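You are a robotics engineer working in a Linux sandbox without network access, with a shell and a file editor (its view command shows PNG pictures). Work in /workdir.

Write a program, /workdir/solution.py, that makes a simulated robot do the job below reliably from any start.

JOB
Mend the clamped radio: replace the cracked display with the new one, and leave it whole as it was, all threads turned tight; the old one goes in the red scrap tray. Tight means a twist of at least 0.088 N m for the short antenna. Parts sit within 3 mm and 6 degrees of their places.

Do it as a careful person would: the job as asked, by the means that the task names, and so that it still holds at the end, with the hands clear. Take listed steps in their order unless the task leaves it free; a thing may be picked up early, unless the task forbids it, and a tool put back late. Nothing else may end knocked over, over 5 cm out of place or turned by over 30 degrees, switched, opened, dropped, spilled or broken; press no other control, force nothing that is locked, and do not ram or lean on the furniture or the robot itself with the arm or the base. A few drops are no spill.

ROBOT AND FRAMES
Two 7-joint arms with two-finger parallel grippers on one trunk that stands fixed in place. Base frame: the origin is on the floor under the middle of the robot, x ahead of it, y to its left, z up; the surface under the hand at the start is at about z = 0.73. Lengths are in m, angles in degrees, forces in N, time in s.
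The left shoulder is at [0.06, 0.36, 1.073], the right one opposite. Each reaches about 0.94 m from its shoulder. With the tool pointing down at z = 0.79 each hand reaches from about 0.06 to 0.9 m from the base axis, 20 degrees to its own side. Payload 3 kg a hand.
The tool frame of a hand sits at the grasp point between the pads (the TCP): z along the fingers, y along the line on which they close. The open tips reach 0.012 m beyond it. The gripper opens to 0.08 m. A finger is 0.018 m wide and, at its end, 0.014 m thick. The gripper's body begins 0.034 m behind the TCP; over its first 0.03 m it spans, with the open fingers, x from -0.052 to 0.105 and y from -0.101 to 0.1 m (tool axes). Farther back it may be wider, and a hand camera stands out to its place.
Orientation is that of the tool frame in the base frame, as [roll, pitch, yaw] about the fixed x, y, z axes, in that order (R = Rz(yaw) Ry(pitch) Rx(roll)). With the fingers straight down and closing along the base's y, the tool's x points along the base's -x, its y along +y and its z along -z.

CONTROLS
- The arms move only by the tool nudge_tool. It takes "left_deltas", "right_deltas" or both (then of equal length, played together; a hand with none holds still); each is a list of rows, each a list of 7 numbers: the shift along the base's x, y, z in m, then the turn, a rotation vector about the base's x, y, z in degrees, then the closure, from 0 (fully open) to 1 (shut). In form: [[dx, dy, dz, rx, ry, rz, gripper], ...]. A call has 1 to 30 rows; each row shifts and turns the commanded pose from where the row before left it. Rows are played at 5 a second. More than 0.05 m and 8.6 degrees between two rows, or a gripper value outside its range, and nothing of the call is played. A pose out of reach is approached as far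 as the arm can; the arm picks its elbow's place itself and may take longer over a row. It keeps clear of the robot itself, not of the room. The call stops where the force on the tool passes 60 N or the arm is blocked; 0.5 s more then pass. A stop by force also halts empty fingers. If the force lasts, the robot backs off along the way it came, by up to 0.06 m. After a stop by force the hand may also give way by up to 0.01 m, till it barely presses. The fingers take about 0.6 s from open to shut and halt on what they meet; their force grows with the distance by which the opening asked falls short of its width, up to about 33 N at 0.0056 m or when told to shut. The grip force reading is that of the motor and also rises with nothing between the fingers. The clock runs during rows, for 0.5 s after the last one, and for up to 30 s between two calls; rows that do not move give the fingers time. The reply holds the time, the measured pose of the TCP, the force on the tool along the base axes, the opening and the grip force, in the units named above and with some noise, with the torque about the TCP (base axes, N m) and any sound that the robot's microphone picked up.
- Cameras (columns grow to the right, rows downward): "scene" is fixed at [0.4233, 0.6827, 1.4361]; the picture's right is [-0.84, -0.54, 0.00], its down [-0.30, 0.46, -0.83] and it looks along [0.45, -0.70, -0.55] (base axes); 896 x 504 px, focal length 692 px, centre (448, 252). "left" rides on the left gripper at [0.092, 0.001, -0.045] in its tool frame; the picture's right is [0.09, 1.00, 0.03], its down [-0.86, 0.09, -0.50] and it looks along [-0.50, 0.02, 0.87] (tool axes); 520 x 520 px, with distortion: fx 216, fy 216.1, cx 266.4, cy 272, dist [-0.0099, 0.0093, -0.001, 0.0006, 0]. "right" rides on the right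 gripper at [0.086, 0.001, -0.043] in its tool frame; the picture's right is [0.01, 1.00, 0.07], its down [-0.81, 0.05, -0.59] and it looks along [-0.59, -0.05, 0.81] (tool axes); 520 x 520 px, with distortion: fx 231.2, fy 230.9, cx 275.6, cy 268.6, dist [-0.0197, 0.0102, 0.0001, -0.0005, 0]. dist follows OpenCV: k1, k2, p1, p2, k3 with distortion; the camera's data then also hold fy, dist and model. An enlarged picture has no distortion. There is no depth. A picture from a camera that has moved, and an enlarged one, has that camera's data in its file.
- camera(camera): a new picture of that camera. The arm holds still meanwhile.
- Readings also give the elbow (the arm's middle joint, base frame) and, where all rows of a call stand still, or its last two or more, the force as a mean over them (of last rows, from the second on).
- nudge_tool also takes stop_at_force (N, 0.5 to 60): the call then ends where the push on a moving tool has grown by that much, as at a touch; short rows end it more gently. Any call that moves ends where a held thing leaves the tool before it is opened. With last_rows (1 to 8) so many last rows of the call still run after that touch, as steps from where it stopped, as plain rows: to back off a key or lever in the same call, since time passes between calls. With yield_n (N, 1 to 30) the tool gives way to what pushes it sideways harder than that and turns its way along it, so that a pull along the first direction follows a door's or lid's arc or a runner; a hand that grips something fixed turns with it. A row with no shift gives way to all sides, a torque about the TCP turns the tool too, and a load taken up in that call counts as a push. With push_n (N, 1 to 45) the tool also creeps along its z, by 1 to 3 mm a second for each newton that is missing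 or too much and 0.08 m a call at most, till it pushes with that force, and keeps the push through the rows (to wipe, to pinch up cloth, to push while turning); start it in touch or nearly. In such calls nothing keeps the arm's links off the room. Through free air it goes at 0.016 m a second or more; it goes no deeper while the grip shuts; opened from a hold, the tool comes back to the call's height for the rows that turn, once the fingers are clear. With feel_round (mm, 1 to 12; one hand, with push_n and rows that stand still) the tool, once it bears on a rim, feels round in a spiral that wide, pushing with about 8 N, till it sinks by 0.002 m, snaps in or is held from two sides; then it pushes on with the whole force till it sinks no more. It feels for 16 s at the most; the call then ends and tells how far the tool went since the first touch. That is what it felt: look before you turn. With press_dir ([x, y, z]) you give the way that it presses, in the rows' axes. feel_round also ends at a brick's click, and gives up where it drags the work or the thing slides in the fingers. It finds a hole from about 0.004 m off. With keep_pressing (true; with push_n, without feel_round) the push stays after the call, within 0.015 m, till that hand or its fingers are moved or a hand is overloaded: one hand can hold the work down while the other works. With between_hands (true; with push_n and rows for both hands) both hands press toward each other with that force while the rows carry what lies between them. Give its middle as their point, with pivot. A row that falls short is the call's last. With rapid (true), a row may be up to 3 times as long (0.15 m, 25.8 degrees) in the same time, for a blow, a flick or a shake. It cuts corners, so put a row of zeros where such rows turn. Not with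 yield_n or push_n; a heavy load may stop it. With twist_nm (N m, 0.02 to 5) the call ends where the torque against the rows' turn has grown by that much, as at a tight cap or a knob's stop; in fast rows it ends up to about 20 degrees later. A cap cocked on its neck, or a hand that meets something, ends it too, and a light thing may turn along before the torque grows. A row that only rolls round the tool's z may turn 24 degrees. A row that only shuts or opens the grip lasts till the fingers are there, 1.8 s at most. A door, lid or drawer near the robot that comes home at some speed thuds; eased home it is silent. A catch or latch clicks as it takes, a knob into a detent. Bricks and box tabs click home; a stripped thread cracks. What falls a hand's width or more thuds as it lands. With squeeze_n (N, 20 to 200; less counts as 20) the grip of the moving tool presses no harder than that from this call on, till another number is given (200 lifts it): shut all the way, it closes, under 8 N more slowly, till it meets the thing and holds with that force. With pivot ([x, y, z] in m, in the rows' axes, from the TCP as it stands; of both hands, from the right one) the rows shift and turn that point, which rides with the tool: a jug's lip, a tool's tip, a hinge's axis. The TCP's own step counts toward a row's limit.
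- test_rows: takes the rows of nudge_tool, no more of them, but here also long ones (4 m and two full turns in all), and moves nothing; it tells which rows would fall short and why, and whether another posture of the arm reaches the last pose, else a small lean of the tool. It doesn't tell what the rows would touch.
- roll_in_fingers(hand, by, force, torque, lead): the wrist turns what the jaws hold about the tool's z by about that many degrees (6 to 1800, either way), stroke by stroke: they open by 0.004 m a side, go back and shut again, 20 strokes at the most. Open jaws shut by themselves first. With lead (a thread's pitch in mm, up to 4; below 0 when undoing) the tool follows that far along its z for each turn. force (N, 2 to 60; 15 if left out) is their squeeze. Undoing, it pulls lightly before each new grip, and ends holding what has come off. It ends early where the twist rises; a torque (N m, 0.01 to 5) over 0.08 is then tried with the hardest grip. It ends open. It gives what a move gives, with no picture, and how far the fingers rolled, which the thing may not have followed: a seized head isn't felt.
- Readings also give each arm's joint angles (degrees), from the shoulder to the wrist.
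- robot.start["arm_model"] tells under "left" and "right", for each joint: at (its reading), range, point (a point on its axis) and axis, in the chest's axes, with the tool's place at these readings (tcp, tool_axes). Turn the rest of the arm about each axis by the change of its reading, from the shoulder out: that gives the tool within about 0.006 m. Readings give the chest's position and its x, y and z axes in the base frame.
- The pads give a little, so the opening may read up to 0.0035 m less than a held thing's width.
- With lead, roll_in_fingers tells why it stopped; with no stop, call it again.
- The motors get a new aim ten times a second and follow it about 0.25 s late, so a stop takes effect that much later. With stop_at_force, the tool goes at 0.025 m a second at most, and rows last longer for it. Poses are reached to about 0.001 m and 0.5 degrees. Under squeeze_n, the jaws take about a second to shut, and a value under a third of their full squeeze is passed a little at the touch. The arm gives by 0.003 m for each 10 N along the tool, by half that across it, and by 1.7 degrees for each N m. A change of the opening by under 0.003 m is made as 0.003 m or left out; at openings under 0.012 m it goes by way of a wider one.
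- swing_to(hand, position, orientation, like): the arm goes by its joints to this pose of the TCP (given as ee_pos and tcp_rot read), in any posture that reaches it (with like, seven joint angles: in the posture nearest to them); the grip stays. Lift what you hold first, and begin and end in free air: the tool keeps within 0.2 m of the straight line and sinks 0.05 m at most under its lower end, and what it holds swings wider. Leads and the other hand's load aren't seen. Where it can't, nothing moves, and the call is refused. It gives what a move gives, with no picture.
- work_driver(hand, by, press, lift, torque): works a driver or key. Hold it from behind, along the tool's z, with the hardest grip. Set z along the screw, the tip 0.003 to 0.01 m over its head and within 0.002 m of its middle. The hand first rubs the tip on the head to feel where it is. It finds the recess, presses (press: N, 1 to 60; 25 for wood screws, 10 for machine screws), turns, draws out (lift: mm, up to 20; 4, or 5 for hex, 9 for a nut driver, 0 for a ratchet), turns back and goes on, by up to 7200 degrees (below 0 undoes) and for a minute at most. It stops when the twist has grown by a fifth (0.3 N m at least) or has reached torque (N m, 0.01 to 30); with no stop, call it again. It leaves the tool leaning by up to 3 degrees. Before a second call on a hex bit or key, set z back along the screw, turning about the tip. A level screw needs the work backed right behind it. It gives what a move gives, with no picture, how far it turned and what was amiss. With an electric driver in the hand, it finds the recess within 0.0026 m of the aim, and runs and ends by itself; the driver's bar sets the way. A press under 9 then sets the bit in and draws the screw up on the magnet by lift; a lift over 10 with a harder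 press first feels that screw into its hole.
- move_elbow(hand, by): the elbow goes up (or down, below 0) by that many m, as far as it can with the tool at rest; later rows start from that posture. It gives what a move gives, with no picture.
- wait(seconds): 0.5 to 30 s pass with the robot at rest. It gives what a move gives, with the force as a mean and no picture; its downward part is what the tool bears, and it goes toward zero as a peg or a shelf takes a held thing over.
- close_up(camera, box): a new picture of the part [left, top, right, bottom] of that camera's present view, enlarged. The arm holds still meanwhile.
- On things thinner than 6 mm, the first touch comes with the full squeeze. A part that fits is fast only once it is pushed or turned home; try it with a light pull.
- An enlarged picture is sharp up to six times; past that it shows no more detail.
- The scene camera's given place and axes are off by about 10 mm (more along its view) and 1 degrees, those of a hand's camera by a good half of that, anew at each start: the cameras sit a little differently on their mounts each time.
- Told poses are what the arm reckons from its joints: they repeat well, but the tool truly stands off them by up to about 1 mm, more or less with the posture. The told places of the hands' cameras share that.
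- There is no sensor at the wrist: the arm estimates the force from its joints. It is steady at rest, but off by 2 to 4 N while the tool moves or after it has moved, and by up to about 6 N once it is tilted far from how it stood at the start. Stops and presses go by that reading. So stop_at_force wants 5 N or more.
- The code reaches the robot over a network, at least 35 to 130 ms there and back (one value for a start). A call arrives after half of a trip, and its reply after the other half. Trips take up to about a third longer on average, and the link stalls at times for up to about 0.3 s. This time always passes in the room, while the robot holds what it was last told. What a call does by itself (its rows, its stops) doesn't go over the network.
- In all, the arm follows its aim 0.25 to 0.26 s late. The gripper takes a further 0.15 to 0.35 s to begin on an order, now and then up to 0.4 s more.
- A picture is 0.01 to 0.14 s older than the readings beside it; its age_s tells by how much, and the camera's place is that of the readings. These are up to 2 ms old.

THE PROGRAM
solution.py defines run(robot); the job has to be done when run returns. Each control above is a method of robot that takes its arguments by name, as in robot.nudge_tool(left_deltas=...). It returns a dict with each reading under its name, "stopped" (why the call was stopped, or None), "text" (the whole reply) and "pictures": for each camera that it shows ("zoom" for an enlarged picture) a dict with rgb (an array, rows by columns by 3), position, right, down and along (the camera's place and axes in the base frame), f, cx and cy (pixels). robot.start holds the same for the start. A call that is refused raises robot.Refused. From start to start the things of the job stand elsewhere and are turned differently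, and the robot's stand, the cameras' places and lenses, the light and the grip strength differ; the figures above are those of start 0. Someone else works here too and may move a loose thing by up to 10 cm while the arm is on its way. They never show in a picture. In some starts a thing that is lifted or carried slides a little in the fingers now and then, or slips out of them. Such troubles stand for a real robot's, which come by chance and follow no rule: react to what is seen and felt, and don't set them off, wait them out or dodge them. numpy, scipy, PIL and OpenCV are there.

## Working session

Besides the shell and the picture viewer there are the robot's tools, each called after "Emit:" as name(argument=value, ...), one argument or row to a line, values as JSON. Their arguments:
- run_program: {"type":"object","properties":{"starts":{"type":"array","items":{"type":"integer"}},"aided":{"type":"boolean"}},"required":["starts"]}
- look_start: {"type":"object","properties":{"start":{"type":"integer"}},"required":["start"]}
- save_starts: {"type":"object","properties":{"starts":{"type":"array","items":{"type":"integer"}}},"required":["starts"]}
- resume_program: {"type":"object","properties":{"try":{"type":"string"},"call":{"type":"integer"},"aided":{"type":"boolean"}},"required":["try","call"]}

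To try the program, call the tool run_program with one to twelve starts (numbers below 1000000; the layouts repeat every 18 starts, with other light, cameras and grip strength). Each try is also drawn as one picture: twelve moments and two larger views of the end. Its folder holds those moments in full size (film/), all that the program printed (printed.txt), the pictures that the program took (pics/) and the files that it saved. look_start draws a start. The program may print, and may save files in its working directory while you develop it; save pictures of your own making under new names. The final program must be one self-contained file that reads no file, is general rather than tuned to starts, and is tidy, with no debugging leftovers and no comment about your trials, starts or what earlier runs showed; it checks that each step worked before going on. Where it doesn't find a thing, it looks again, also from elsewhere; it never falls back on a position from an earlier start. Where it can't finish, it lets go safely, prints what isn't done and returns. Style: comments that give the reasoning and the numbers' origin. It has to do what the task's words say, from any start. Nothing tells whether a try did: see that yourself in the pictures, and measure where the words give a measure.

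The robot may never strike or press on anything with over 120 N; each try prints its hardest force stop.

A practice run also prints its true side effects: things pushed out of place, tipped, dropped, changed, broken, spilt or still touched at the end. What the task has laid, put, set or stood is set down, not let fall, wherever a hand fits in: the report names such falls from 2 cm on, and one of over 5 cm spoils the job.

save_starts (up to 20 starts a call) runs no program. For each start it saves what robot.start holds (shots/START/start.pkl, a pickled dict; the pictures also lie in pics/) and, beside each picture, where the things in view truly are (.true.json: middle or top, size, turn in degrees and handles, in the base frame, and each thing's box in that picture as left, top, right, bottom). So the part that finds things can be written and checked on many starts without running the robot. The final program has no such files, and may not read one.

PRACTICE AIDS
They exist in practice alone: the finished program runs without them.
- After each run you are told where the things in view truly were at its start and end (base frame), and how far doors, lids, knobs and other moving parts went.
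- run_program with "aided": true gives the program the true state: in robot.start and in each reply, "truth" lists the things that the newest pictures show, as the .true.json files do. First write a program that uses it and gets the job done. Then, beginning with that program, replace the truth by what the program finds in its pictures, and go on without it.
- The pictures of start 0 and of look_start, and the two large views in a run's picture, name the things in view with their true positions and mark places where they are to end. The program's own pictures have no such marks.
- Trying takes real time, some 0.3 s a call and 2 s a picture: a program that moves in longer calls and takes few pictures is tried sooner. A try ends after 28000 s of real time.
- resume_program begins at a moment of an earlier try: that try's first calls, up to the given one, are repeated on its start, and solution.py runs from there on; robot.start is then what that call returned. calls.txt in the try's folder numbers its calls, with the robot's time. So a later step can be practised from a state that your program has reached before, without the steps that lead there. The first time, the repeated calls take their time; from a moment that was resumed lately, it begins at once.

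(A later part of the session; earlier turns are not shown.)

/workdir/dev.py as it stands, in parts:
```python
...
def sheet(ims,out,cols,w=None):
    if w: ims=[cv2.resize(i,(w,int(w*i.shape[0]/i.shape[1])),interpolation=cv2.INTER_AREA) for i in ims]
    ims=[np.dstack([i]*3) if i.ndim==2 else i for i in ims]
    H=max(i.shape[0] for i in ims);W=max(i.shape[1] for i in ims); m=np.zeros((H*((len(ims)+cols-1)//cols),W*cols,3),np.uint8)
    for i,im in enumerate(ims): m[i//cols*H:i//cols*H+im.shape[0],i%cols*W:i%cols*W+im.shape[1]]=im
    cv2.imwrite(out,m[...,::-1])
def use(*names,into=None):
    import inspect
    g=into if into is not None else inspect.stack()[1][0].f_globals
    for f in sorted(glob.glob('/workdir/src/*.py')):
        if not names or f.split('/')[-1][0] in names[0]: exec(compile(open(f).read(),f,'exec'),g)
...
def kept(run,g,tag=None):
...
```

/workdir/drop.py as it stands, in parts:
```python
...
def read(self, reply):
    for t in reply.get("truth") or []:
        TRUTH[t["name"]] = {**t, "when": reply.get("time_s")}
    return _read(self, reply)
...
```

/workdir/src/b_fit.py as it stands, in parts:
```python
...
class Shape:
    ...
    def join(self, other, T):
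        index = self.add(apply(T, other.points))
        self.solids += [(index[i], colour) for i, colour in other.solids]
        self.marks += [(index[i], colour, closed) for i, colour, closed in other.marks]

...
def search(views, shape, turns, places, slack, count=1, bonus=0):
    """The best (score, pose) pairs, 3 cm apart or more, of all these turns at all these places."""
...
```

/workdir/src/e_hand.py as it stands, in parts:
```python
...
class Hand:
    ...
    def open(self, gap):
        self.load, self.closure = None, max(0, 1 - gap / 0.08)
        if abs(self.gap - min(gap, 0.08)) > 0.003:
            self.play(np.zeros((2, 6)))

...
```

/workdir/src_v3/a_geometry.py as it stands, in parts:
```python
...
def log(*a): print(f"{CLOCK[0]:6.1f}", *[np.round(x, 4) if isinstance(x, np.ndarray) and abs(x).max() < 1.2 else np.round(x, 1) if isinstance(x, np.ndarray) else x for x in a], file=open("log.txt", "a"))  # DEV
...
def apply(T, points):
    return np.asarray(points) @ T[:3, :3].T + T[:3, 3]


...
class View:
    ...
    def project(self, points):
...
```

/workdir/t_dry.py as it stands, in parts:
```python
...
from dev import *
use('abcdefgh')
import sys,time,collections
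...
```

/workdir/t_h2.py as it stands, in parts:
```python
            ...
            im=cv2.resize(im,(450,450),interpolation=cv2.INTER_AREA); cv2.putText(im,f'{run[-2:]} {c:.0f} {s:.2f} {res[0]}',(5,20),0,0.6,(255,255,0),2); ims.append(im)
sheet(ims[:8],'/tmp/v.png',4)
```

Emit:
run_program(
  starts=[1,4,5,8,9,10,11,12,14,15,16,17],
  aided=true,
)

```text
start 1: the program ran to its end; ended at 893 s after 660 calls; force stops 0; side effects: mend channel was dropped, not set down; picture: runs/029_start1/film.png
truly, at the start (base frame, m): new display middle [0.761, 0.014, 0.743], turned 4.0 degrees; radio housing middle [0.71, 0.104, 0.818], turned -82.0 degrees; channel knob middle [0.717, 0.103, 0.889], turned -82.0 degrees; volume knob middle [0.72, 0.084, 0.888], turned -82.0 degrees; short antenna middle [0.714, 0.125, 0.922], turned -82.0 degrees; cracked display middle [0.703, 0.103, 0.848], turned -82.0 degrees; red scrap tray top [0.536, 0.047, 0.726], turned -78.0 degrees; scrap tray middle [0.536, 0.047, 0.734], turned -78.0 degrees
truly, at the end (base frame, m): new display middle [0.761, 0.014, 0.743], turned 4.0 degrees; radio housing middle [0.671, 0.26, 0.783], turned -150.0 degrees; channel knob middle [0.644, 0.156, 0.73], turned -117.0 degrees; volume knob middle [0.562, 0.169, 0.731], turned -78.0 degrees; short antenna middle [0.492, 0.259, 0.73], turned -40.0 degrees; cracked display middle [0.536, 0.046, 0.747], turned 136.0 degrees; red scrap tray top [0.537, 0.047, 0.726], turned -78.0 degrees; scrap tray middle [0.537, 0.047, 0.734], turned -78.0 degrees; tube cap middle [0.509, 0.363, 0.733], turned 145.0 degrees; display holder middle [0.852, -0.043, 0.73], turned -22.0 degrees; swab tube middle [0.67, 0.397,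 0.759], turned -134.0 degrees; antenna holder middle [0.823, 0.304, 0.734], turned -63.0 degrees; brush cap middle [0.51, 0.437, 0.743], turned 134.0 degrees; dusting brush middle [0.636, 0.458, 0.765], turned -129.0 degrees
FAILED no hand can take the channel knob as it lies

start 4: the program ran to its end; ended at 1317 s after 1043 calls; force stops 0; side effects: kit brush tipped; mend cracked on the floor; kit brush was pushed out of place; mend cracked was dropped, not set down; picture: runs/029_start4/film.png
truly, at the start (base frame, m): new display middle [0.506, -0.213, 0.749], turned 76.0 degrees; radio housing middle [0.558, 0.008, 0.827], turned -92.0 degrees; channel knob middle [0.565, 0.006, 0.901], turned -92.0 degrees; volume knob middle [0.564, -0.013, 0.9], turned -92.0 degrees; short antenna middle [0.566, 0.028, 0.935], turned -92.0 degrees; cracked display middle [0.551, 0.008, 0.859], turned -92.0 degrees; red scrap tray top [0.652, -0.075, 0.731], turned 82.0 degrees; swab tube middle [0.594, 0.315, 0.76], turned -78.0 degrees; display holder middle [0.707, -0.217, 0.736], turned 43.0 degrees; tube cap middle [0.425, 0.361, 0.737], turned 115.0 degrees; air blower middle [0.663, 0.361, 0.777], turned -145.0 degrees; brush cap middle [0.497, 0.416, 0.746], turned 85.0 degrees
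truly, at the end (base frame, m): new display middle [0.506, -0.213, 0.749], turned 76.0 degrees; radio housing middle [0.54, 0.169, 0.791], turned -150.0 degrees; channel knob middle [0.454, 0.147, 0.738], turned -34.0 degrees; volume knob middle [0.419, 0.089, 0.737], turned -83.0 degrees; short antenna middle [0.43, 0.231, 0.773], turned 124.0 degrees; cracked display middle [0.316, 0.336, 0.013], turned -4.0 degrees; red scrap tray top [0.652, -0.075, 0.731], turned 82.0 degrees; battery pocket middle [0.454, -0.641, 0.759], turned -56.0 degrees; battery pocket middle [0.553, -0.66, 0.759], turned -130.0 degrees; bottle cap middle [0.449, 0.439, 0.74], turned 130.0 degrees; brush cap middle [0.494, 0.416, 0.746], turned 85.0 degrees; cleaning caddy middle [0.512, 0.649, 0.74], turned -86.0 degrees; cleaner bottle middle [0.619, 0.434, 0.769], turned -75.0 degrees; dusting brush middle [0.626, 0.5, 0.742], turned -74.0 degrees; tube cap middle [0.425, 0.361, 0.737], turned 115.0 degrees
FAILED the cracked display was not found

start 5: the program ran to its end; ended at 1335 s after 870 calls; force stops 0; side effects: mend scrap tipped; mend channel on the floor; mend cracked was dropped, not set down; picture: runs/029_start5/film.png
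truly, at the start (base frame, m): new display middle [0.728, -0.049, 0.742], turned -177.0 degrees; radio housing middle [0.712, 0.068, 0.811], turned -105.0 degrees; channel knob middle [0.718, 0.064, 0.877], turned -105.0 degrees; volume knob middle [0.713, 0.045, 0.876], turned -105.0 degrees; short antenna middle [0.724, 0.086, 0.907], turned -105.0 degrees; cracked display middle [0.705, 0.07, 0.839], turned -105.0 degrees; red scrap tray top [0.812, -0.031, 0.728], turned -81.0 degrees
truly, at the end (base frame, m): new display middle [0.57, 0.106, 0.742], turned -75.0 degrees; radio housing middle [0.731, 0.23, 0.78], turned -150.0 degrees; volume knob middle [0.601, 0.18, 0.732], turned 6.0 degrees; short antenna middle [0.63, 0.321, 0.764], turned 19.0 degrees; cracked display middle [0.58, -0.144, 0.729], turned 70.0 degrees; red scrap tray top [0.792, -0.141, 0.742], turned 172.0 degrees; battery pocket middle [0.489, -0.547, 0.756], turned -105.0 degrees; battery pocket middle [0.569, -0.568, 0.756], turned -117.0 degrees; tube cap middle [0.634, 0.5, 0.734], turned 93.0 degrees
FAILED the channel knob was not found
FAILED the scrap tray is not where it should be, also after trying again

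start 8: the program ran to its end; ended at 998 s after 678 calls; force stops 0; side effects: kit swabs tipped; kit swabs was pushed out of place; the hand isn't clear of mend cracked; picture: runs/029_start8/film.png
truly, at the start (base frame, m): new display middle [0.824, -0.046, 0.71], turned -46.0 degrees; radio housing middle [0.603, 0.111, 0.78], turned -86.0 degrees; channel knob middle [0.61, 0.109, 0.846], turned -86.0 degrees; volume knob middle [0.612, 0.091, 0.844], turned -86.0 degrees; short antenna middle [0.609, 0.131, 0.876], turned -86.0 degrees; cracked display middle [0.596, 0.11, 0.808], turned -86.0 degrees; red scrap tray top [0.507, -0.059, 0.696], turned -117.0 degrees; scrap tray middle [0.507, -0.059, 0.703], turned -117.0 degrees; swab tube middle [0.545, 0.444, 0.725], turned -86.0 degrees; battery pocket middle [0.609, -0.425, 0.75], turned -120.0 degrees; brush cap middle [0.483, 0.47, 0.711], turned 144.0 degrees; tube cap middle [0.37, 0.44, 0.701], turned 75.0 degrees; dusting brush middle [0.589, 0.502, 0.73], turned -74.0 degrees
truly, at the end (base frame, m): new display middle [0.824, -0.046, 0.71], turned -46.0 degrees; radio housing middle [0.561, 0.26, 0.748], turned -150.0 degrees; channel knob middle [0.436, 0.281, 0.699], turned -57.0 degrees; volume knob middle [0.461, 0.179, 0.7], turned 144.0 degrees; short antenna middle [0.449, 0.321, 0.732], turned 91.0 degrees; cracked display middle [0.495, -0.058, 0.701], turned -73.0 degrees; red scrap tray top [0.5, -0.061, 0.696], turned -115.0 degrees; scrap tray middle [0.5, -0.061, 0.703], turned -115.0 degrees; display holder middle [0.739, -0.005, 0.699], turned -53.0 degrees; battery pocket middle [0.609, -0.425, 0.75], turned -120.0 degrees; brush cap middle [0.483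, 0.47, 0.711], turned 144.0 degrees; dusting brush middle [0.589, 0.502, 0.73], turned -74.0 degrees; bottle cap middle [0.386, 0.503, 0.704], turned 117.0 degrees; cleaning caddy middle [0.473, 0.639, 0.704], turned -83.0 degrees; swab tube middle [0.56, 0.499, 0.705], turned -1.0 degrees; tube cap middle [0.37, 0.44, 0.701], turned 75.0 degrees
FAILED the channel knob is not where it should be, also after trying again

start 9: the program ran to its end; ended at 853 s after 562 calls; force stops 0; side effects: mend cracked was dropped, not set down; picture: runs/029_start9/film.png
truly, at the start (base frame, m): new display middle [0.744, -0.114, 0.755], turned 58.0 degrees; radio housing middle [0.691, 0.044, 0.823], turned -80.0 degrees; channel knob middle [0.698, 0.043, 0.889], turned -80.0 degrees; volume knob middle [0.702, 0.025, 0.888], turned -80.0 degrees; short antenna middle [0.694, 0.065, 0.919], turned -80.0 degrees; cracked display middle [0.684, 0.042, 0.851], turned -80.0 degrees; red scrap tray top [0.817, 0.011, 0.741], turned -119.0 degrees; swab tube middle [0.662, 0.372, 0.774], turned -131.0 degrees; brush cap middle [0.501, 0.407, 0.758], turned 46.0 degrees; tube cap middle [0.408, 0.392, 0.747], turned 101.0 degrees; dusting brush middle [0.534, 0.475, 0.779], turned -114.0 degrees; air blower middle [0.756, 0.353, 0.792], turned -76.0 degrees; bottle cap middle [0.413, 0.465, 0.75], turned 61.0 degrees
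truly, at the end (base frame, m): new display middle [0.744, -0.114, 0.755], turned 58.0 degrees; radio housing middle [0.621, 0.24, 0.792], turned -150.0 degrees; channel knob middle [0.571, 0.16, 0.746], turned 99.0 degrees; volume knob middle [0.541, 0.1, 0.744], turned -125.0 degrees; short antenna middle [0.51, 0.241, 0.776], turned 24.0 degrees; cracked display middle [0.756, 0.028, 0.755], turned -95.0 degrees; red scrap tray top [0.818, 0.01, 0.741], turned -119.0 degrees; dusting brush middle [0.534, 0.475, 0.779], turned -114.0 degrees; bottle cap middle [0.413, 0.465, 0.75], turned 61.0 degrees; cleaning caddy middle [0.493, 0.633, 0.75], turned -81.0 degrees; brush cap middle [0.501, 0.407, 0.758], turned 46.0 degrees; tube cap middle [0.408, 0.392, 0.747], turned 101.0 degrees; cleaner bottle middle [0.668, 0.501, 0.784], turned -89.0 degrees; swab tube middle [0.662, 0.372, 0.774], turned -131.0 degrees
FAILED the cracked display was not found

start 10: the program ran to its end; ended at 1072 s after 978 calls; force stops 0; side effects: mend cracked on the floor; mend cracked was dropped, not set down; picture: runs/029_start10/film.png
truly, at the start (base frame, m): new display middle [0.69, 0.045, 0.712], turned 107.0 degrees; radio housing middle [0.614, 0.153, 0.782], turned -79.0 degrees; channel knob middle [0.62, 0.152, 0.848], turned -79.0 degrees; volume knob middle [0.624, 0.134, 0.847], turned -79.0 degrees; short antenna middle [0.616, 0.174, 0.879], turned -79.0 degrees; cracked display middle [0.606, 0.151, 0.81], turned -79.0 degrees; red scrap tray top [0.62, -0.059, 0.697], turned -76.0 degrees; swab tube middle [0.521, 0.463, 0.728], turned -107.0 degrees; air blower middle [0.624, 0.497, 0.746], turned -65.0 degrees; brush cap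 middle [0.444, 0.478, 0.713], turned 99.0 degrees; dusting brush middle [0.532, 0.592, 0.734], turned -69.0 degrees; antenna holder middle [0.744, 0.443, 0.704], turned 110.0 degrees; scrap tray middle [0.62, -0.059, 0.704], turned -76.0 degrees; cleaner bottle middle [0.604, 0.625, 0.738], turned -124.0 degrees; tube cap middle [0.346, 0.509, 0.703], turned 155.0 degrees; bottle cap middle [0.422, 0.59, 0.706], turned 48.0 degrees
truly, at the end (base frame, m): new display middle [0.69, 0.045, 0.712], turned 107.0 degrees; radio housing middle [0.506, 0.325, 0.721], turned -130.0 degrees; channel knob middle [0.519, 0.199, 0.7], turned 11.0 degrees; volume knob middle [0.46, 0.199, 0.701], turned 166.0 degrees; short antenna middle [0.443, 0.374, 0.702], turned -128.0 degrees; cracked display middle [0.31, -0.126, 0.014], turned -109.0 degrees; red scrap tray top [0.62, -0.059, 0.697], turned -76.0 degrees; dusting brush middle [0.532, 0.592, 0.734], turned -69.0 degrees; brush cap middle [0.444, 0.478, 0.713], turned 99.0 degrees; swab tube middle [0.521, 0.463, 0.728], turned -107.0 degrees; bottle cap middle [0.422, 0.59, 0.706], turned 48.0 degrees; cleaner bottle middle [0.604, 0.625, 0.738], turned -124.0 degrees; air blower middle [0.624, 0.497, 0.746], turned -65.0 degrees; tube cap middle [0.346, 0.509, 0.703], turned 155.0 degrees; battery pocket middle [0.695, -0.453, 0.761], turned -71.0 degrees
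FAILED the channel knob was not found
FAILED the housing was not found
FAILED the cracked display was not found

start 11: the program ran to its end; ended at 1036 s after 815 calls; force stops 0; side effects: mend volume on the floor; mend cracked is still touched; mend scrap is still touched; picture: runs/029_start11/film.png
truly, at the start (base frame, m): new display middle [0.573, -0.166, 0.71], turned -69.0 degrees; radio housing middle [0.581, 0.017, 0.787], turned -84.0 degrees; channel knob middle [0.588, 0.015, 0.86], turned -84.0 degrees; volume knob middle [0.59, -0.003, 0.859], turned -84.0 degrees; short antenna middle [0.586, 0.037, 0.894], turned -84.0 degrees; cracked display middle [0.574, 0.016, 0.818], turned -84.0 degrees; red scrap tray top [0.698, -0.069, 0.693], turned -176.0 degrees; swab tube middle [0.54, 0.326, 0.724], turned -111.0 degrees; air blower middle [0.608, 0.435, 0.742], turned -36.0 degrees; display holder middle [0.728, -0.196, 0.697], turned 12.0 degrees; dusting brush middle [0.499, 0.433, 0.729], turned -34.0 degrees
truly, at the end (base frame, m): new display middle [0.573, -0.166, 0.71], turned -69.0 degrees; radio housing middle [0.611, 0.169, 0.752], turned -150.0 degrees; channel knob middle [0.432, 0.08, 0.7], turned -28.0 degrees; volume knob middle [-0.039, 0.46, 0.006], turned 30.0 degrees; short antenna middle [0.366, 0.214, 0.697], turned 101.0 degrees; cracked display middle [0.46, -0.558, 1.117], turned -90.0 degrees; red scrap tray top [0.445, -0.533, 1.104], turned 90.0 degrees; scrap tray middle [0.444, -0.533, 1.111], turned 90.0 degrees; battery pocket middle [0.558, -0.621, 0.749], turned -85.0 degrees; dusting brush middle [0.499, 0.433, 0.729], turned -34.0 degrees; battery pocket middle [0.653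, -0.547, 0.749], turned -84.0 degrees; bottle cap middle [0.376, 0.491, 0.702], turned 66.0 degrees; brush cap middle [0.428, 0.424, 0.709], turned 73.0 degrees; cleaning caddy middle [0.446, 0.645, 0.702], turned -84.0 degrees; air blower middle [0.608, 0.435, 0.742], turned -36.0 degrees; cleaner bottle middle [0.654, 0.482, 0.734], turned -32.0 degrees
FAILED the volume knob was not found
FAILED the scrap tray is not where it should be, also after trying again

start 12: the program ran to its end; ended at 783 s after 515 calls; force stops 0; side effects: none; picture: runs/029_start12/film.png
truly, at the start (base frame, m): new display middle [0.615, 0.037, 0.705], turned 120.0 degrees; radio housing middle [0.751, 0.077, 0.776], turned -79.0 degrees; channel knob middle [0.759, 0.077, 0.844], turned -79.0 degrees; volume knob middle [0.762, 0.057, 0.842], turned -79.0 degrees; short antenna middle [0.754, 0.099, 0.875], turned -79.0 degrees; cracked display middle [0.744, 0.076, 0.805], turned -79.0 degrees; red scrap tray top [0.679, -0.081, 0.69], turned 81.0 degrees; scrap tray middle [0.679, -0.081, 0.697], turned 81.0 degrees; swab tube middle [0.688, 0.38, 0.721], turned -43.0 degrees; tube cap middle [0.54, 0.354, 0.696], turned 91.0 degrees; brush cap middle [0.643, 0.458, 0.706], turned 47.0 degrees; bottle cap middle [0.521, 0.447, 0.698], turned 88.0 degrees; dusting brush middle [0.696, 0.488, 0.727], turned -64.0 degrees
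truly, at the end (base frame, m): new display middle [0.615, 0.037, 0.705], turned 120.0 degrees; radio housing middle [0.711, 0.238, 0.743], turned -150.0 degrees; channel knob middle [0.63, 0.19, 0.695], turned -173.0 degrees; volume knob middle [0.601, 0.129, 0.694], turned -60.0 degrees; short antenna middle [0.57, 0.268, 0.727], turned -135.0 degrees; cracked display middle [0.679, -0.08, 0.695], turned 120.0 degrees; red scrap tray top [0.678, -0.082, 0.69], turned 81.0 degrees; scrap tray middle [0.678, -0.082, 0.697], turned 81.0 degrees; display holder middle [0.86, -0.045, 0.693], turned -38.0 degrees; antenna holder middle [0.845, 0.293, 0.697], turned -80.0 degrees; leaflet middle [1.07, 0.083, 0.828], turned -79.0 degrees; battery pocket middle [0.821, -0.481, 0.751], turned -83.0 degrees; bottle cap middle [0.521, 0.447, 0.698], turned 88.0 degrees; cleaning caddy middle [0.561, 0.629, 0.699], turned -82.0 degrees

start 14: the program ran to its end; ended at 923 s after 810 calls; force stops 0; side effects: mend channel on the floor; mend volume on the floor; picture: runs/029_start14/film.png
truly, at the start (base frame, m): new display middle [0.518, 0.131, 0.745], turned 100.0 degrees; radio housing middle [0.683, 0.189, 0.816], turned -81.0 degrees; channel knob middle [0.689, 0.189, 0.884], turned -81.0 degrees; volume knob middle [0.692, 0.17, 0.882], turned -81.0 degrees; short antenna middle [0.686, 0.21, 0.915], turned -81.0 degrees; cracked display middle [0.675, 0.188, 0.845], turned -81.0 degrees; red scrap tray top [0.593, -0.013, 0.73], turned -64.0 degrees; tube cap middle [0.436, 0.543, 0.736], turned 133.0 degrees; swab tube middle [0.605, 0.489, 0.76], turned -65.0 degrees; scrap tray middle [0.593, -0.013, 0.737], turned -64.0 degrees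; brush cap middle [0.567, 0.581, 0.745], turned 137.0 degrees; bottle cap middle [0.436, 0.628, 0.738], turned 101.0 degrees
truly, at the end (base frame, m): new display middle [0.518, 0.131, 0.745], turned 100.0 degrees; radio housing middle [0.638, 0.338, 0.783], turned -135.0 degrees; short antenna middle [0.528, 0.36, 0.767], turned 106.0 degrees; cracked display middle [0.593, -0.013, 0.749], turned 75.0 degrees; red scrap tray top [0.593, -0.013, 0.73], turned -64.0 degrees; scrap tray middle [0.593, -0.013, 0.737], turned -64.0 degrees; display holder middle [0.763, 0.031, 0.733], turned 43.0 degrees; battery pocket middle [0.79, -0.359, 0.748], turned -29.0 degrees
FAILED the new display was not found
FAILED the volume knob was not found
FAILED the channel knob was not found

start 15: the program ran to its end; ended at 899 s after 698 calls; force stops 0; side effects: mend channel on the floor; mend volume on the floor; mend cracked was dropped, not set down; mend volume was dropped, not set down; picture: runs/029_start15/film.png
truly, at the start (base frame, m): new display middle [0.695, 0.033, 0.749], turned 153.0 degrees; radio housing middle [0.648, -0.088, 0.822], turned -103.0 degrees; channel knob middle [0.654, -0.091, 0.891], turned -103.0 degrees; volume knob middle [0.65, -0.109, 0.889], turned -103.0 degrees; short antenna middle [0.659, -0.07, 0.923], turned -103.0 degrees; cracked display middle [0.642, -0.086, 0.851], turned -103.0 degrees; red scrap tray top [0.556, -0.252, 0.734], turned 92.0 degrees; scrap tray middle [0.556, -0.252, 0.741], turned 92.0 degrees; display holder middle [0.741, -0.33, 0.738], turned -37.0 degrees; brush cap middle [0.673, 0.227, 0.748], turned 118.0 degrees; dusting brush middle [0.716, 0.308, 0.767],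 turned -136.0 degrees
truly, at the end (base frame, m): new display middle [0.695, 0.033, 0.749], turned 153.0 degrees; radio housing middle [0.499, 0.11, 0.789], turned -165.0 degrees; channel knob middle [-0.057, 0.392, 0.002], turned -139.0 degrees; short antenna middle [0.54, 0.189, 0.772], turned 106.0 degrees; cracked display middle [0.61, -0.155, 0.742], turned 102.0 degrees; red scrap tray top [0.555, -0.256, 0.734], turned 89.0 degrees; battery pocket middle [0.431, -0.673, 0.747], turned -55.0 degrees; battery pocket middle [0.577, -0.645, 0.747], turned -118.0 degrees; bottle cap middle [0.576, 0.369, 0.741], turned 41.0 degrees
FAILED the channel knob was not found
FAILED the cracked display was not found

start 16: the program ran to its end; ended at 1008 s after 778 calls; force stops 0; side effects: kit swabs tipped; mend cracked on the floor; kit swabs was pushed out of place; mend cracked was dropped, not set down; picture: runs/029_start16/film.png
truly, at the start (base frame, m): new display middle [0.746, -0.036, 0.726], turned -175.0 degrees; radio housing middle [0.633, 0.082, 0.802], turned -82.0 degrees; channel knob middle [0.64, 0.081, 0.874], turned -82.0 degrees; volume knob middle [0.643, 0.063, 0.873], turned -82.0 degrees; short antenna middle [0.637, 0.103, 0.907], turned -82.0 degrees; cracked display middle [0.626, 0.081, 0.833], turned -82.0 degrees; red scrap tray top [0.611, -0.077, 0.71], turned -143.0 degrees; swab tube middle [0.61, 0.424, 0.741], turned -122.0 degrees; brush cap middle [0.536, 0.436, 0.726], turned 137.0 degrees; scrap tray middle [0.611, -0.077, 0.717], turned -143.0 degrees; display holder middle [0.804, -0.11, 0.714], turned 43.0 degrees
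truly, at the end (base frame, m): new display middle [0.746, -0.036, 0.726], turned -175.0 degrees; radio housing middle [0.662, 0.241, 0.767], turned -135.0 degrees; channel knob middle [0.966, -0.075, 0.713], turned 106.0 degrees; volume knob middle [0.48, 0.141, 0.715], turned -64.0 degrees; short antenna middle [0.461, 0.278, 0.75], turned -168.0 degrees; cracked display middle [0.071, -0.428, 0.028], turned -137.0 degrees; red scrap tray top [0.611, -0.077, 0.71], turned -143.0 degrees; dusting brush middle [0.579, 0.553, 0.746], turned -141.0 degrees; bottle cap middle [0.447, 0.554, 0.718], turned 107.0 degrees; tube cap middle [0.403, 0.477, 0.716], turned 148.0 degrees; battery pocket middle [0.638, -0.496, 0.759], turned -96.0 degrees; brush cap middle [0.536, 0.436, 0.726], turned 137.0 degrees; cleaner bottle middle [0.65, 0.569, 0.75], turned -106.0 degrees; cleaning caddy middle [0.481, 0.713, 0.719], turned -85.0 degrees; swab tube middle [0.63, 0.547, 0.719], turned -135.0 degrees
FAILED the channel knob was not found
FAILED no hand can bring the cracked display to the tray

start 17: the program ran to its end; ended at 625 s after 406 calls; force stops 0; side effects: mend channel on the floor; picture: runs/029_start17/film.png
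truly, at the start (base frame, m): new display middle [0.784, -0.168, 0.713], turned 126.0 degrees; radio housing middle [0.652, -0.011, 0.789], turned -94.0 degrees; channel knob middle [0.658, -0.013, 0.861], turned -94.0 degrees; volume knob middle [0.657, -0.032, 0.859], turned -94.0 degrees; short antenna middle [0.66, 0.009, 0.894], turned -94.0 degrees; cracked display middle [0.644, -0.01, 0.819], turned -94.0 degrees; red scrap tray top [0.535, -0.182, 0.697], turned -107.0 degrees; scrap tray middle [0.535, -0.182, 0.705], turned -107.0 degrees; display holder middle [0.755, -0.251, 0.701], turned 175.0 degrees
truly, at the end (base frame, m): new display middle [0.784, -0.168, 0.713], turned 126.0 degrees; radio housing middle [0.679, 0.151, 0.754], turned -150.0 degrees; volume knob middle [0.52, 0.08, 0.701], turned -41.0 degrees; short antenna middle [0.489, 0.254, 0.701], turned -125.0 degrees; cracked display middle [0.536, -0.183, 0.717], turned -150.0 degrees; red scrap tray top [0.535, -0.182, 0.697], turned -107.0 degrees; scrap tray middle [0.535, -0.182, 0.705], turned -107.0 degrees; display holder middle [0.755, -0.251, 0.701], turned 175.0 degrees; battery pocket middle [0.514, -0.596, 0.761], turned -119.0 degrees; battery pocket middle [0.581, -0.611, 0.761], turned -86.0 degrees; leaflet middle [0.951, -0.039, 0.83], turned -87.0 degrees; charger cover middle [0.721, -0.667, 0.782], turned -96.0 degrees
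```

```bash
cd /workdir; cat > summ.py <<'E'
import glob,sys,re,numpy as np
for run in sorted(glob.glob(f'runs/{sys.argv[1]}_*'),key=lambda r:int(r.split('start')[1])):
    if len(sys.argv)>2 and run.split('start')[1] not in sys.argv[2:]: continue
    L=open(run+'/log.txt').read()
    m=re.findall(r'radio [\d.]+ \[([^\]]*)\] (-?[\d.]+) \[',L)[0]; p=np.array(m[0].split(),float); a=np.radians(float(m[1]))
    p[2]=float(re.findall(r'level ([\d.]+)',L)[0])
    rel=lambda q: ','.join(str(int(round(v*1000))) for v in np.array([[np.cos(a),np.sin(a),0],[-np.sin(a),np.cos(a),0],[0,0,1]])@(np.array(q,float)-p))
    out='== '+run.split('start')[1]; sup=''
    for l in L.split('\n'):
        w=l.split()
        if len(w)<2: continue
        t=int(float(w[0])) if re.match(r'[\d.]+$',w[0]) else 0
        if t<90: continue
        if w[1]=='DROP': out+=f"\n {t} {w[2][:3]} @{rel(l.split('[')[1].strip(']').split())}:"
        elif 'left the tool' in l: out+=f"\n {t} SLIP @{rel(l.split('[')[1].strip(']').split())}:"
        elif w[1]=='locate': sup+=l.split('[')[0].split()[-1].lstrip('0')
        elif w[1]=='seat': out+=' seat'+l.split('[')[0].split()[-1].lstrip('0')
        elif w[1]=='TRUTH':
            m=re.search(r'\(\[([^\]]*)\], (\w+)',l); c=np.array(m[1].split(','),float) if m else p; f=l.split('found')[1].strip(' []')
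            e='NONE' if f=='None' else f"e{np.linalg.norm(np.array(f.split(),float)-c)*1000:.0f}"
            out+=f" [{t} {w[2][:3]} {rel(c)} t{m and m[2]} {sup} {e}]"; sup=''
        elif w[1]=='FAILED': out+=' FAIL'
        elif w[1]=='PARKED': out+=' ok'+(re.search(r'\], (\w+)',l) or [0,'?'])[1]
        elif w[1]=='RECOVER' and 'not where' not in l: out+=' <'+' '.join(w[-3:])+'>'
    print(out)
E
python summ.py 029
```

```text
== 1
 207 ant @-31,72,169: [238 ant -28,72,43 t0 .76 e1] ok0
 314 vol @-66,33,169: [346 vol -60,31,8 t0 .65 e0] ok0
 419 cha @-69,53,160: [451 cha -57,62,7 t88 .49 e301] [514 cha -57,62,7 t88 .59 e301] [560 cha -57,62,7 t88 .53 e302] [639 cha -57,62,7 t88 .38.47 e289] FAIL
 672 hou @-10,96,235: [710 hou -130,211,30 t90 .63 e1] ok0
 801 cra @-80,-11,134: [834 cra -64,-9,20 t0 .75 e1] <the left hand>
== 4
 197 ant @-24,62,219: [228 ant -63,136,7 t91 .83 e1] ok0
 304 vol @-72,32,170: [336 vol -75,36,9 t0 .77 e1] ok0
 413 cha @-53,67,150: [445 cha -50,62,10 t0 .77 e1] ok0
 528 hou @-6,34,309: seat.18 [576 hou -30,416,19 t90 .47 e49] [624 hou -30,416,19 t90 .73 e1] [768 hou -31,416,19 t90 .13.39.78 e2] [919 hou -30,415,19 t90 .11.1.75 e1] [1058 hou -30,415,19 t90 .14.2.72 e1] ok0
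 1184 cra @7,-13,236: seat.35 [1302 cra -252,320,-715 t90 .38.28.31 NONE] FAIL
== 5 [90 new 45,-108,18 t0 .67 e2]
 215 ant @-20,58,224: [248 ant -39,101,7 t92 .72 e6] ok0
 325 vol @-51,21,178: seat.11 [373 vol -226,-46,8 t180 .69 e1] ok0
 487 cha @-46,59,129: [591 cha -639,-44,-712 t87 .27.29.29 NONE] FAIL
 622 hou @-14,94,266: [664 hou 33,321,20 t90 .76 e1] ok0
 787 cra @38,-26,213: seat.33 [838 cra 137,-82,9 t90 .5 e3] [927 scr 130,-181,11 t180 .82 e2] [966 cra -74,-238,5 t90 .74 e114] [1044 scr 130,-181,11 t180 .8 e2] [1114 scr 130,-181,11 t180 .83 e2] [1196 scr 130,-181,11 t180 .81 e2] [1274 scr 130,-181,11 t180 .8 e2] FAIL
== 8
 210 ant @-21,58,225: [245 ant 23,313,7 t92 .8 e1] ok0
 326 vol @-32,8,200: seat.12 [369 vol -90,11,8 t180 .77 e1] ok0
 488 cha @-52,72,140: [521 cha -139,190,7 t90 .46 e2] <another way round> [582 cha -145,186,7 t90 .66 e1] <another way round> [644 cha -148,185,7 t90 .67 e2] <another way round> [715 cha -151,182,7 t90 .64 e2] <another way round> FAIL
 778 hou @-25,116,138: [817 hou -46,92,29 t90 .69 e0] ok0
 914 cra @-55,-77,133: [951 cra -56,-83,5 t90 .77 e2]
== 9
 207 ant @6,21,238: seat.82 ok0
 313 vol @-72,34,150: [343 vol -111,77,8 t87 .79 e1] ok0
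 454 cha @-8,17,190: seat.1 [498 cha -73,70,6 t87 .69 e1] <another way round> ok0
 636 hou @-10,115,135: [673 hou -11,112,55 t0 .74 e1] ok0
 728 cra @80,-18,141: [839 cra 61,-27,18 t60 .14.15.39 NONE] FAIL
== 10
 210 ant @-20,70,146: [243 ant -91,83,8 t92 .84 e0] ok0
 326 vol @-81,37,137: [357 vol -75,34,8 t0 .69 e0] ok0
 451 cha @-16,0,186: seat.15 [558 cha -13,0,155 t0 .34.29.46 e163] [608 cha -13,0,155 t0 .5 e312] [725 cha -13,0,155 t0 .4.41.31 NONE] FAIL
 760 hou @-9,127,145: [888 hou -71,190,28 t81 .33.34.32 NONE] FAIL
 930 cra @-57,0,189: seat.29 [1056 cra -353,-213,-679 t90 .2.21.34 NONE] FAIL
== 11
 194 ant @-29,68,182: [226 ant 70,222,8 t91 .89 e1] ok0
 343 vol @-54,19,190: seat.11 [451 vol -571,506,-683 t87 .39.39.43 NONE] FAIL
 477 cha @-73,40,149: [510 cha 93,87,7 t88 .74 e1] ok0
 602 hou @-15,92,255: [745 hou -99,178,20 t90 .43.3.51 e1] ok0
 844 cra @38,-40,226: seat.32 [892 cra 126,-90,10 t90 .7 e1] [964 scr -164,-29,11 t0 .79 e1] FAIL
== 12
 201 ant @-30,72,187: [232 ant -32,68,41 t0 .7 e1] ok0
 302 vol @7,-21,209: seat.67 ok0
 378 cha @-50,70,140: [411 cha -242,221,9 t180 .57 e1] ok0
 569 hou @-3,72,289: [606 hou 63,127,20 t90 .68 e2] ok0
 699 cra @-58,-70,162: [736 cra -106,54,5 t90 .73 e0]
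== 14 [156 new -172,-32,19 t0 .3.28 NONE] FAIL
 290 ant @-30,70,147: [321 ant -3,181,7 t92 .73 e2] ok0
 402 vol @-49,18,180: seat.13 [502 vol -530,-94,-721 t87 .25.3.24 NONE] FAIL
 524 cha @-43,27,190: seat.08 [626 cha -668,121,-723 t90 .34.39.4 NONE] FAIL
 659 hou @-13,101,189: [693 hou -71,177,19 t90 .63 e2] <the left hand> <the left hand> <the left hand> ok0
 837 cra @-18,-13,223: seat.34 [880 cra -114,-79,19 t0 .71 e2]
== 15 [92 new 17,128,19 t0 .72 e1]
 201 ant @-28,65,183: [234 ant -83,97,7 t91 .77 e1] ok0
 311 vol @-12,-7,209: seat.12 [357 vol -74,107,9 t87 .77 e0] ok0
 473 cha @-47,53,159: [579 cha -797,306,-728 t90 .27.31.31 NONE] FAIL
 614 hou @-82,68,198: [660 hou -188,80,19 t90 .66 e0] ok0
 740 cra @-19,-35,213: seat.35 [882 cra -22,-74,12 t98 .31.39.27 NONE] FAIL
== 16
 201 ant @-19,54,253: seat.1 [245 ant -54,135,6 t91 .79 e2] ok0
 332 vol @-83,39,139: [366 vol -89,43,8 t0 .75 e2] ok0
 413 cha @-58,74,140: [445 cha -54,71,9 t0 .81 e2] [597 cha 309,-201,6 t90 .38.33.39 NONE] FAIL
 632 hou @-19,91,253: [672 hou 0,303,29 t90 .49 e15] <is not free> <another way round> ok0
 863 cra @-17,-37,236: seat.29 [993 cra -626,-428,-678 t90 .3.27.53 e1127] FAIL
== 17
 197 ant @-34,79,172: [228 ant -27,73,43 t0 .7 e1] ok0
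 297 vol @7,-21,208: seat.63 ok0
 367 cha @-37,53,189: [400 cha -25,109,9 t0 .79 e1] ok0
 451 hou @-7,57,306: seat.14 [501 hou -103,227,30 t90 .56 e2] ok0
 585 cra @-11,1,206: seat.62
```

```bash
cd /workdir
cat > t_c.py <<'E'
from dev import *
use('abcdefgh')
import sys
ims=[]; A=sys.argv[1:]
for run,t0 in zip(A[::2],A[1::2]):
    K=[(t,c,x) for t,c,x in kept('runs/'+run.replace('_','_start'),globals()) if c<float(t0)+1]
    name,tr=[x for t,c,x in K if t=='truth'][-1]; p=np.array(tr[0])
    sv=[x for t,c,x in K if t=='survey'][-1]
    _,pts,guesses,close,level=[x for t,c,x in K if t=='inspect'][-1]
    d=[np.linalg.norm(apply(g,pts.mean(0))-p) for g in guesses]; k=int(np.argmin(d)); print(run,name,k,round(d[k],3),len(close[k]))
    row=[cv2.resize(v.rgb,(250,250),interpolation=cv2.INTER_AREA) for v in close[k][:4]] if d[k]<0.04 else []
    for v in sv[:8-len(row)]:
        u=v.project(p); row.append(cv2.resize(cv2.getRectSubPix(v.rgb,(100,100),tuple(map(float,u))),(250,250),interpolation=cv2.INTER_CUBIC))
    ims+=row+[row[0]*0]*(8-len(row))
sheet(ims,'/tmp/v.png',8)
E
python t_c.py 029_14 156 029_1 451 029_9 839 029_10 888 029_15 882 029_11 745 029_11 892; sed -n 1,30p runs/029_start14/log.txt | cut -c1-110 | grep -v candid
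```

```text
029_14 new display 0 0.003 5
029_1 channel knob 0 0.005 5
029_9 cracked display 3 0.037 1
029_10 housing 7 0.009 3
029_15 cracked display 1 0.017 5
029_11 housing 2 0.016 5
029_11 cracked display 0 0.005 4
   0.0 ===== find the radio, the tray and the new display
   5.1 untwist [1.6, -35.1, -29.1] [-18.2, -31.1, -10.7] 0.0005
  11.6 mount left [ 0.3  0.7 -6.3] 0.95
  25.2 radio 0.69 [0.6831 0.189  0.7311] [0.9689 0.9689 0.9357]
  44.5 radio 0.67 [0.6831 0.1893 0.7305] 8.9 [0.9935 0.9935 0.934 ]
  44.5 leaflet 0.69 [0.9069 0.2875 0.7305] [1.0019 1.0285 1.0017]
  55.2 level 0.7262 0.9619
  55.2 locate scrap tray 0.74 [ 0.5943 -0.0135  0.7262]
  55.2 TRUTH scrap tray ([0.593, -0.013, 0.737], 0, -64.0, [0.726, 0.748], 55.2) found [ 0.5943 -0.0135  0.737
  80.0 locate new display 0.27 [0.6995 0.2161 0.7471]
 117.8 locate new display 0.3 [0.5178 0.1129 0.7471]
```

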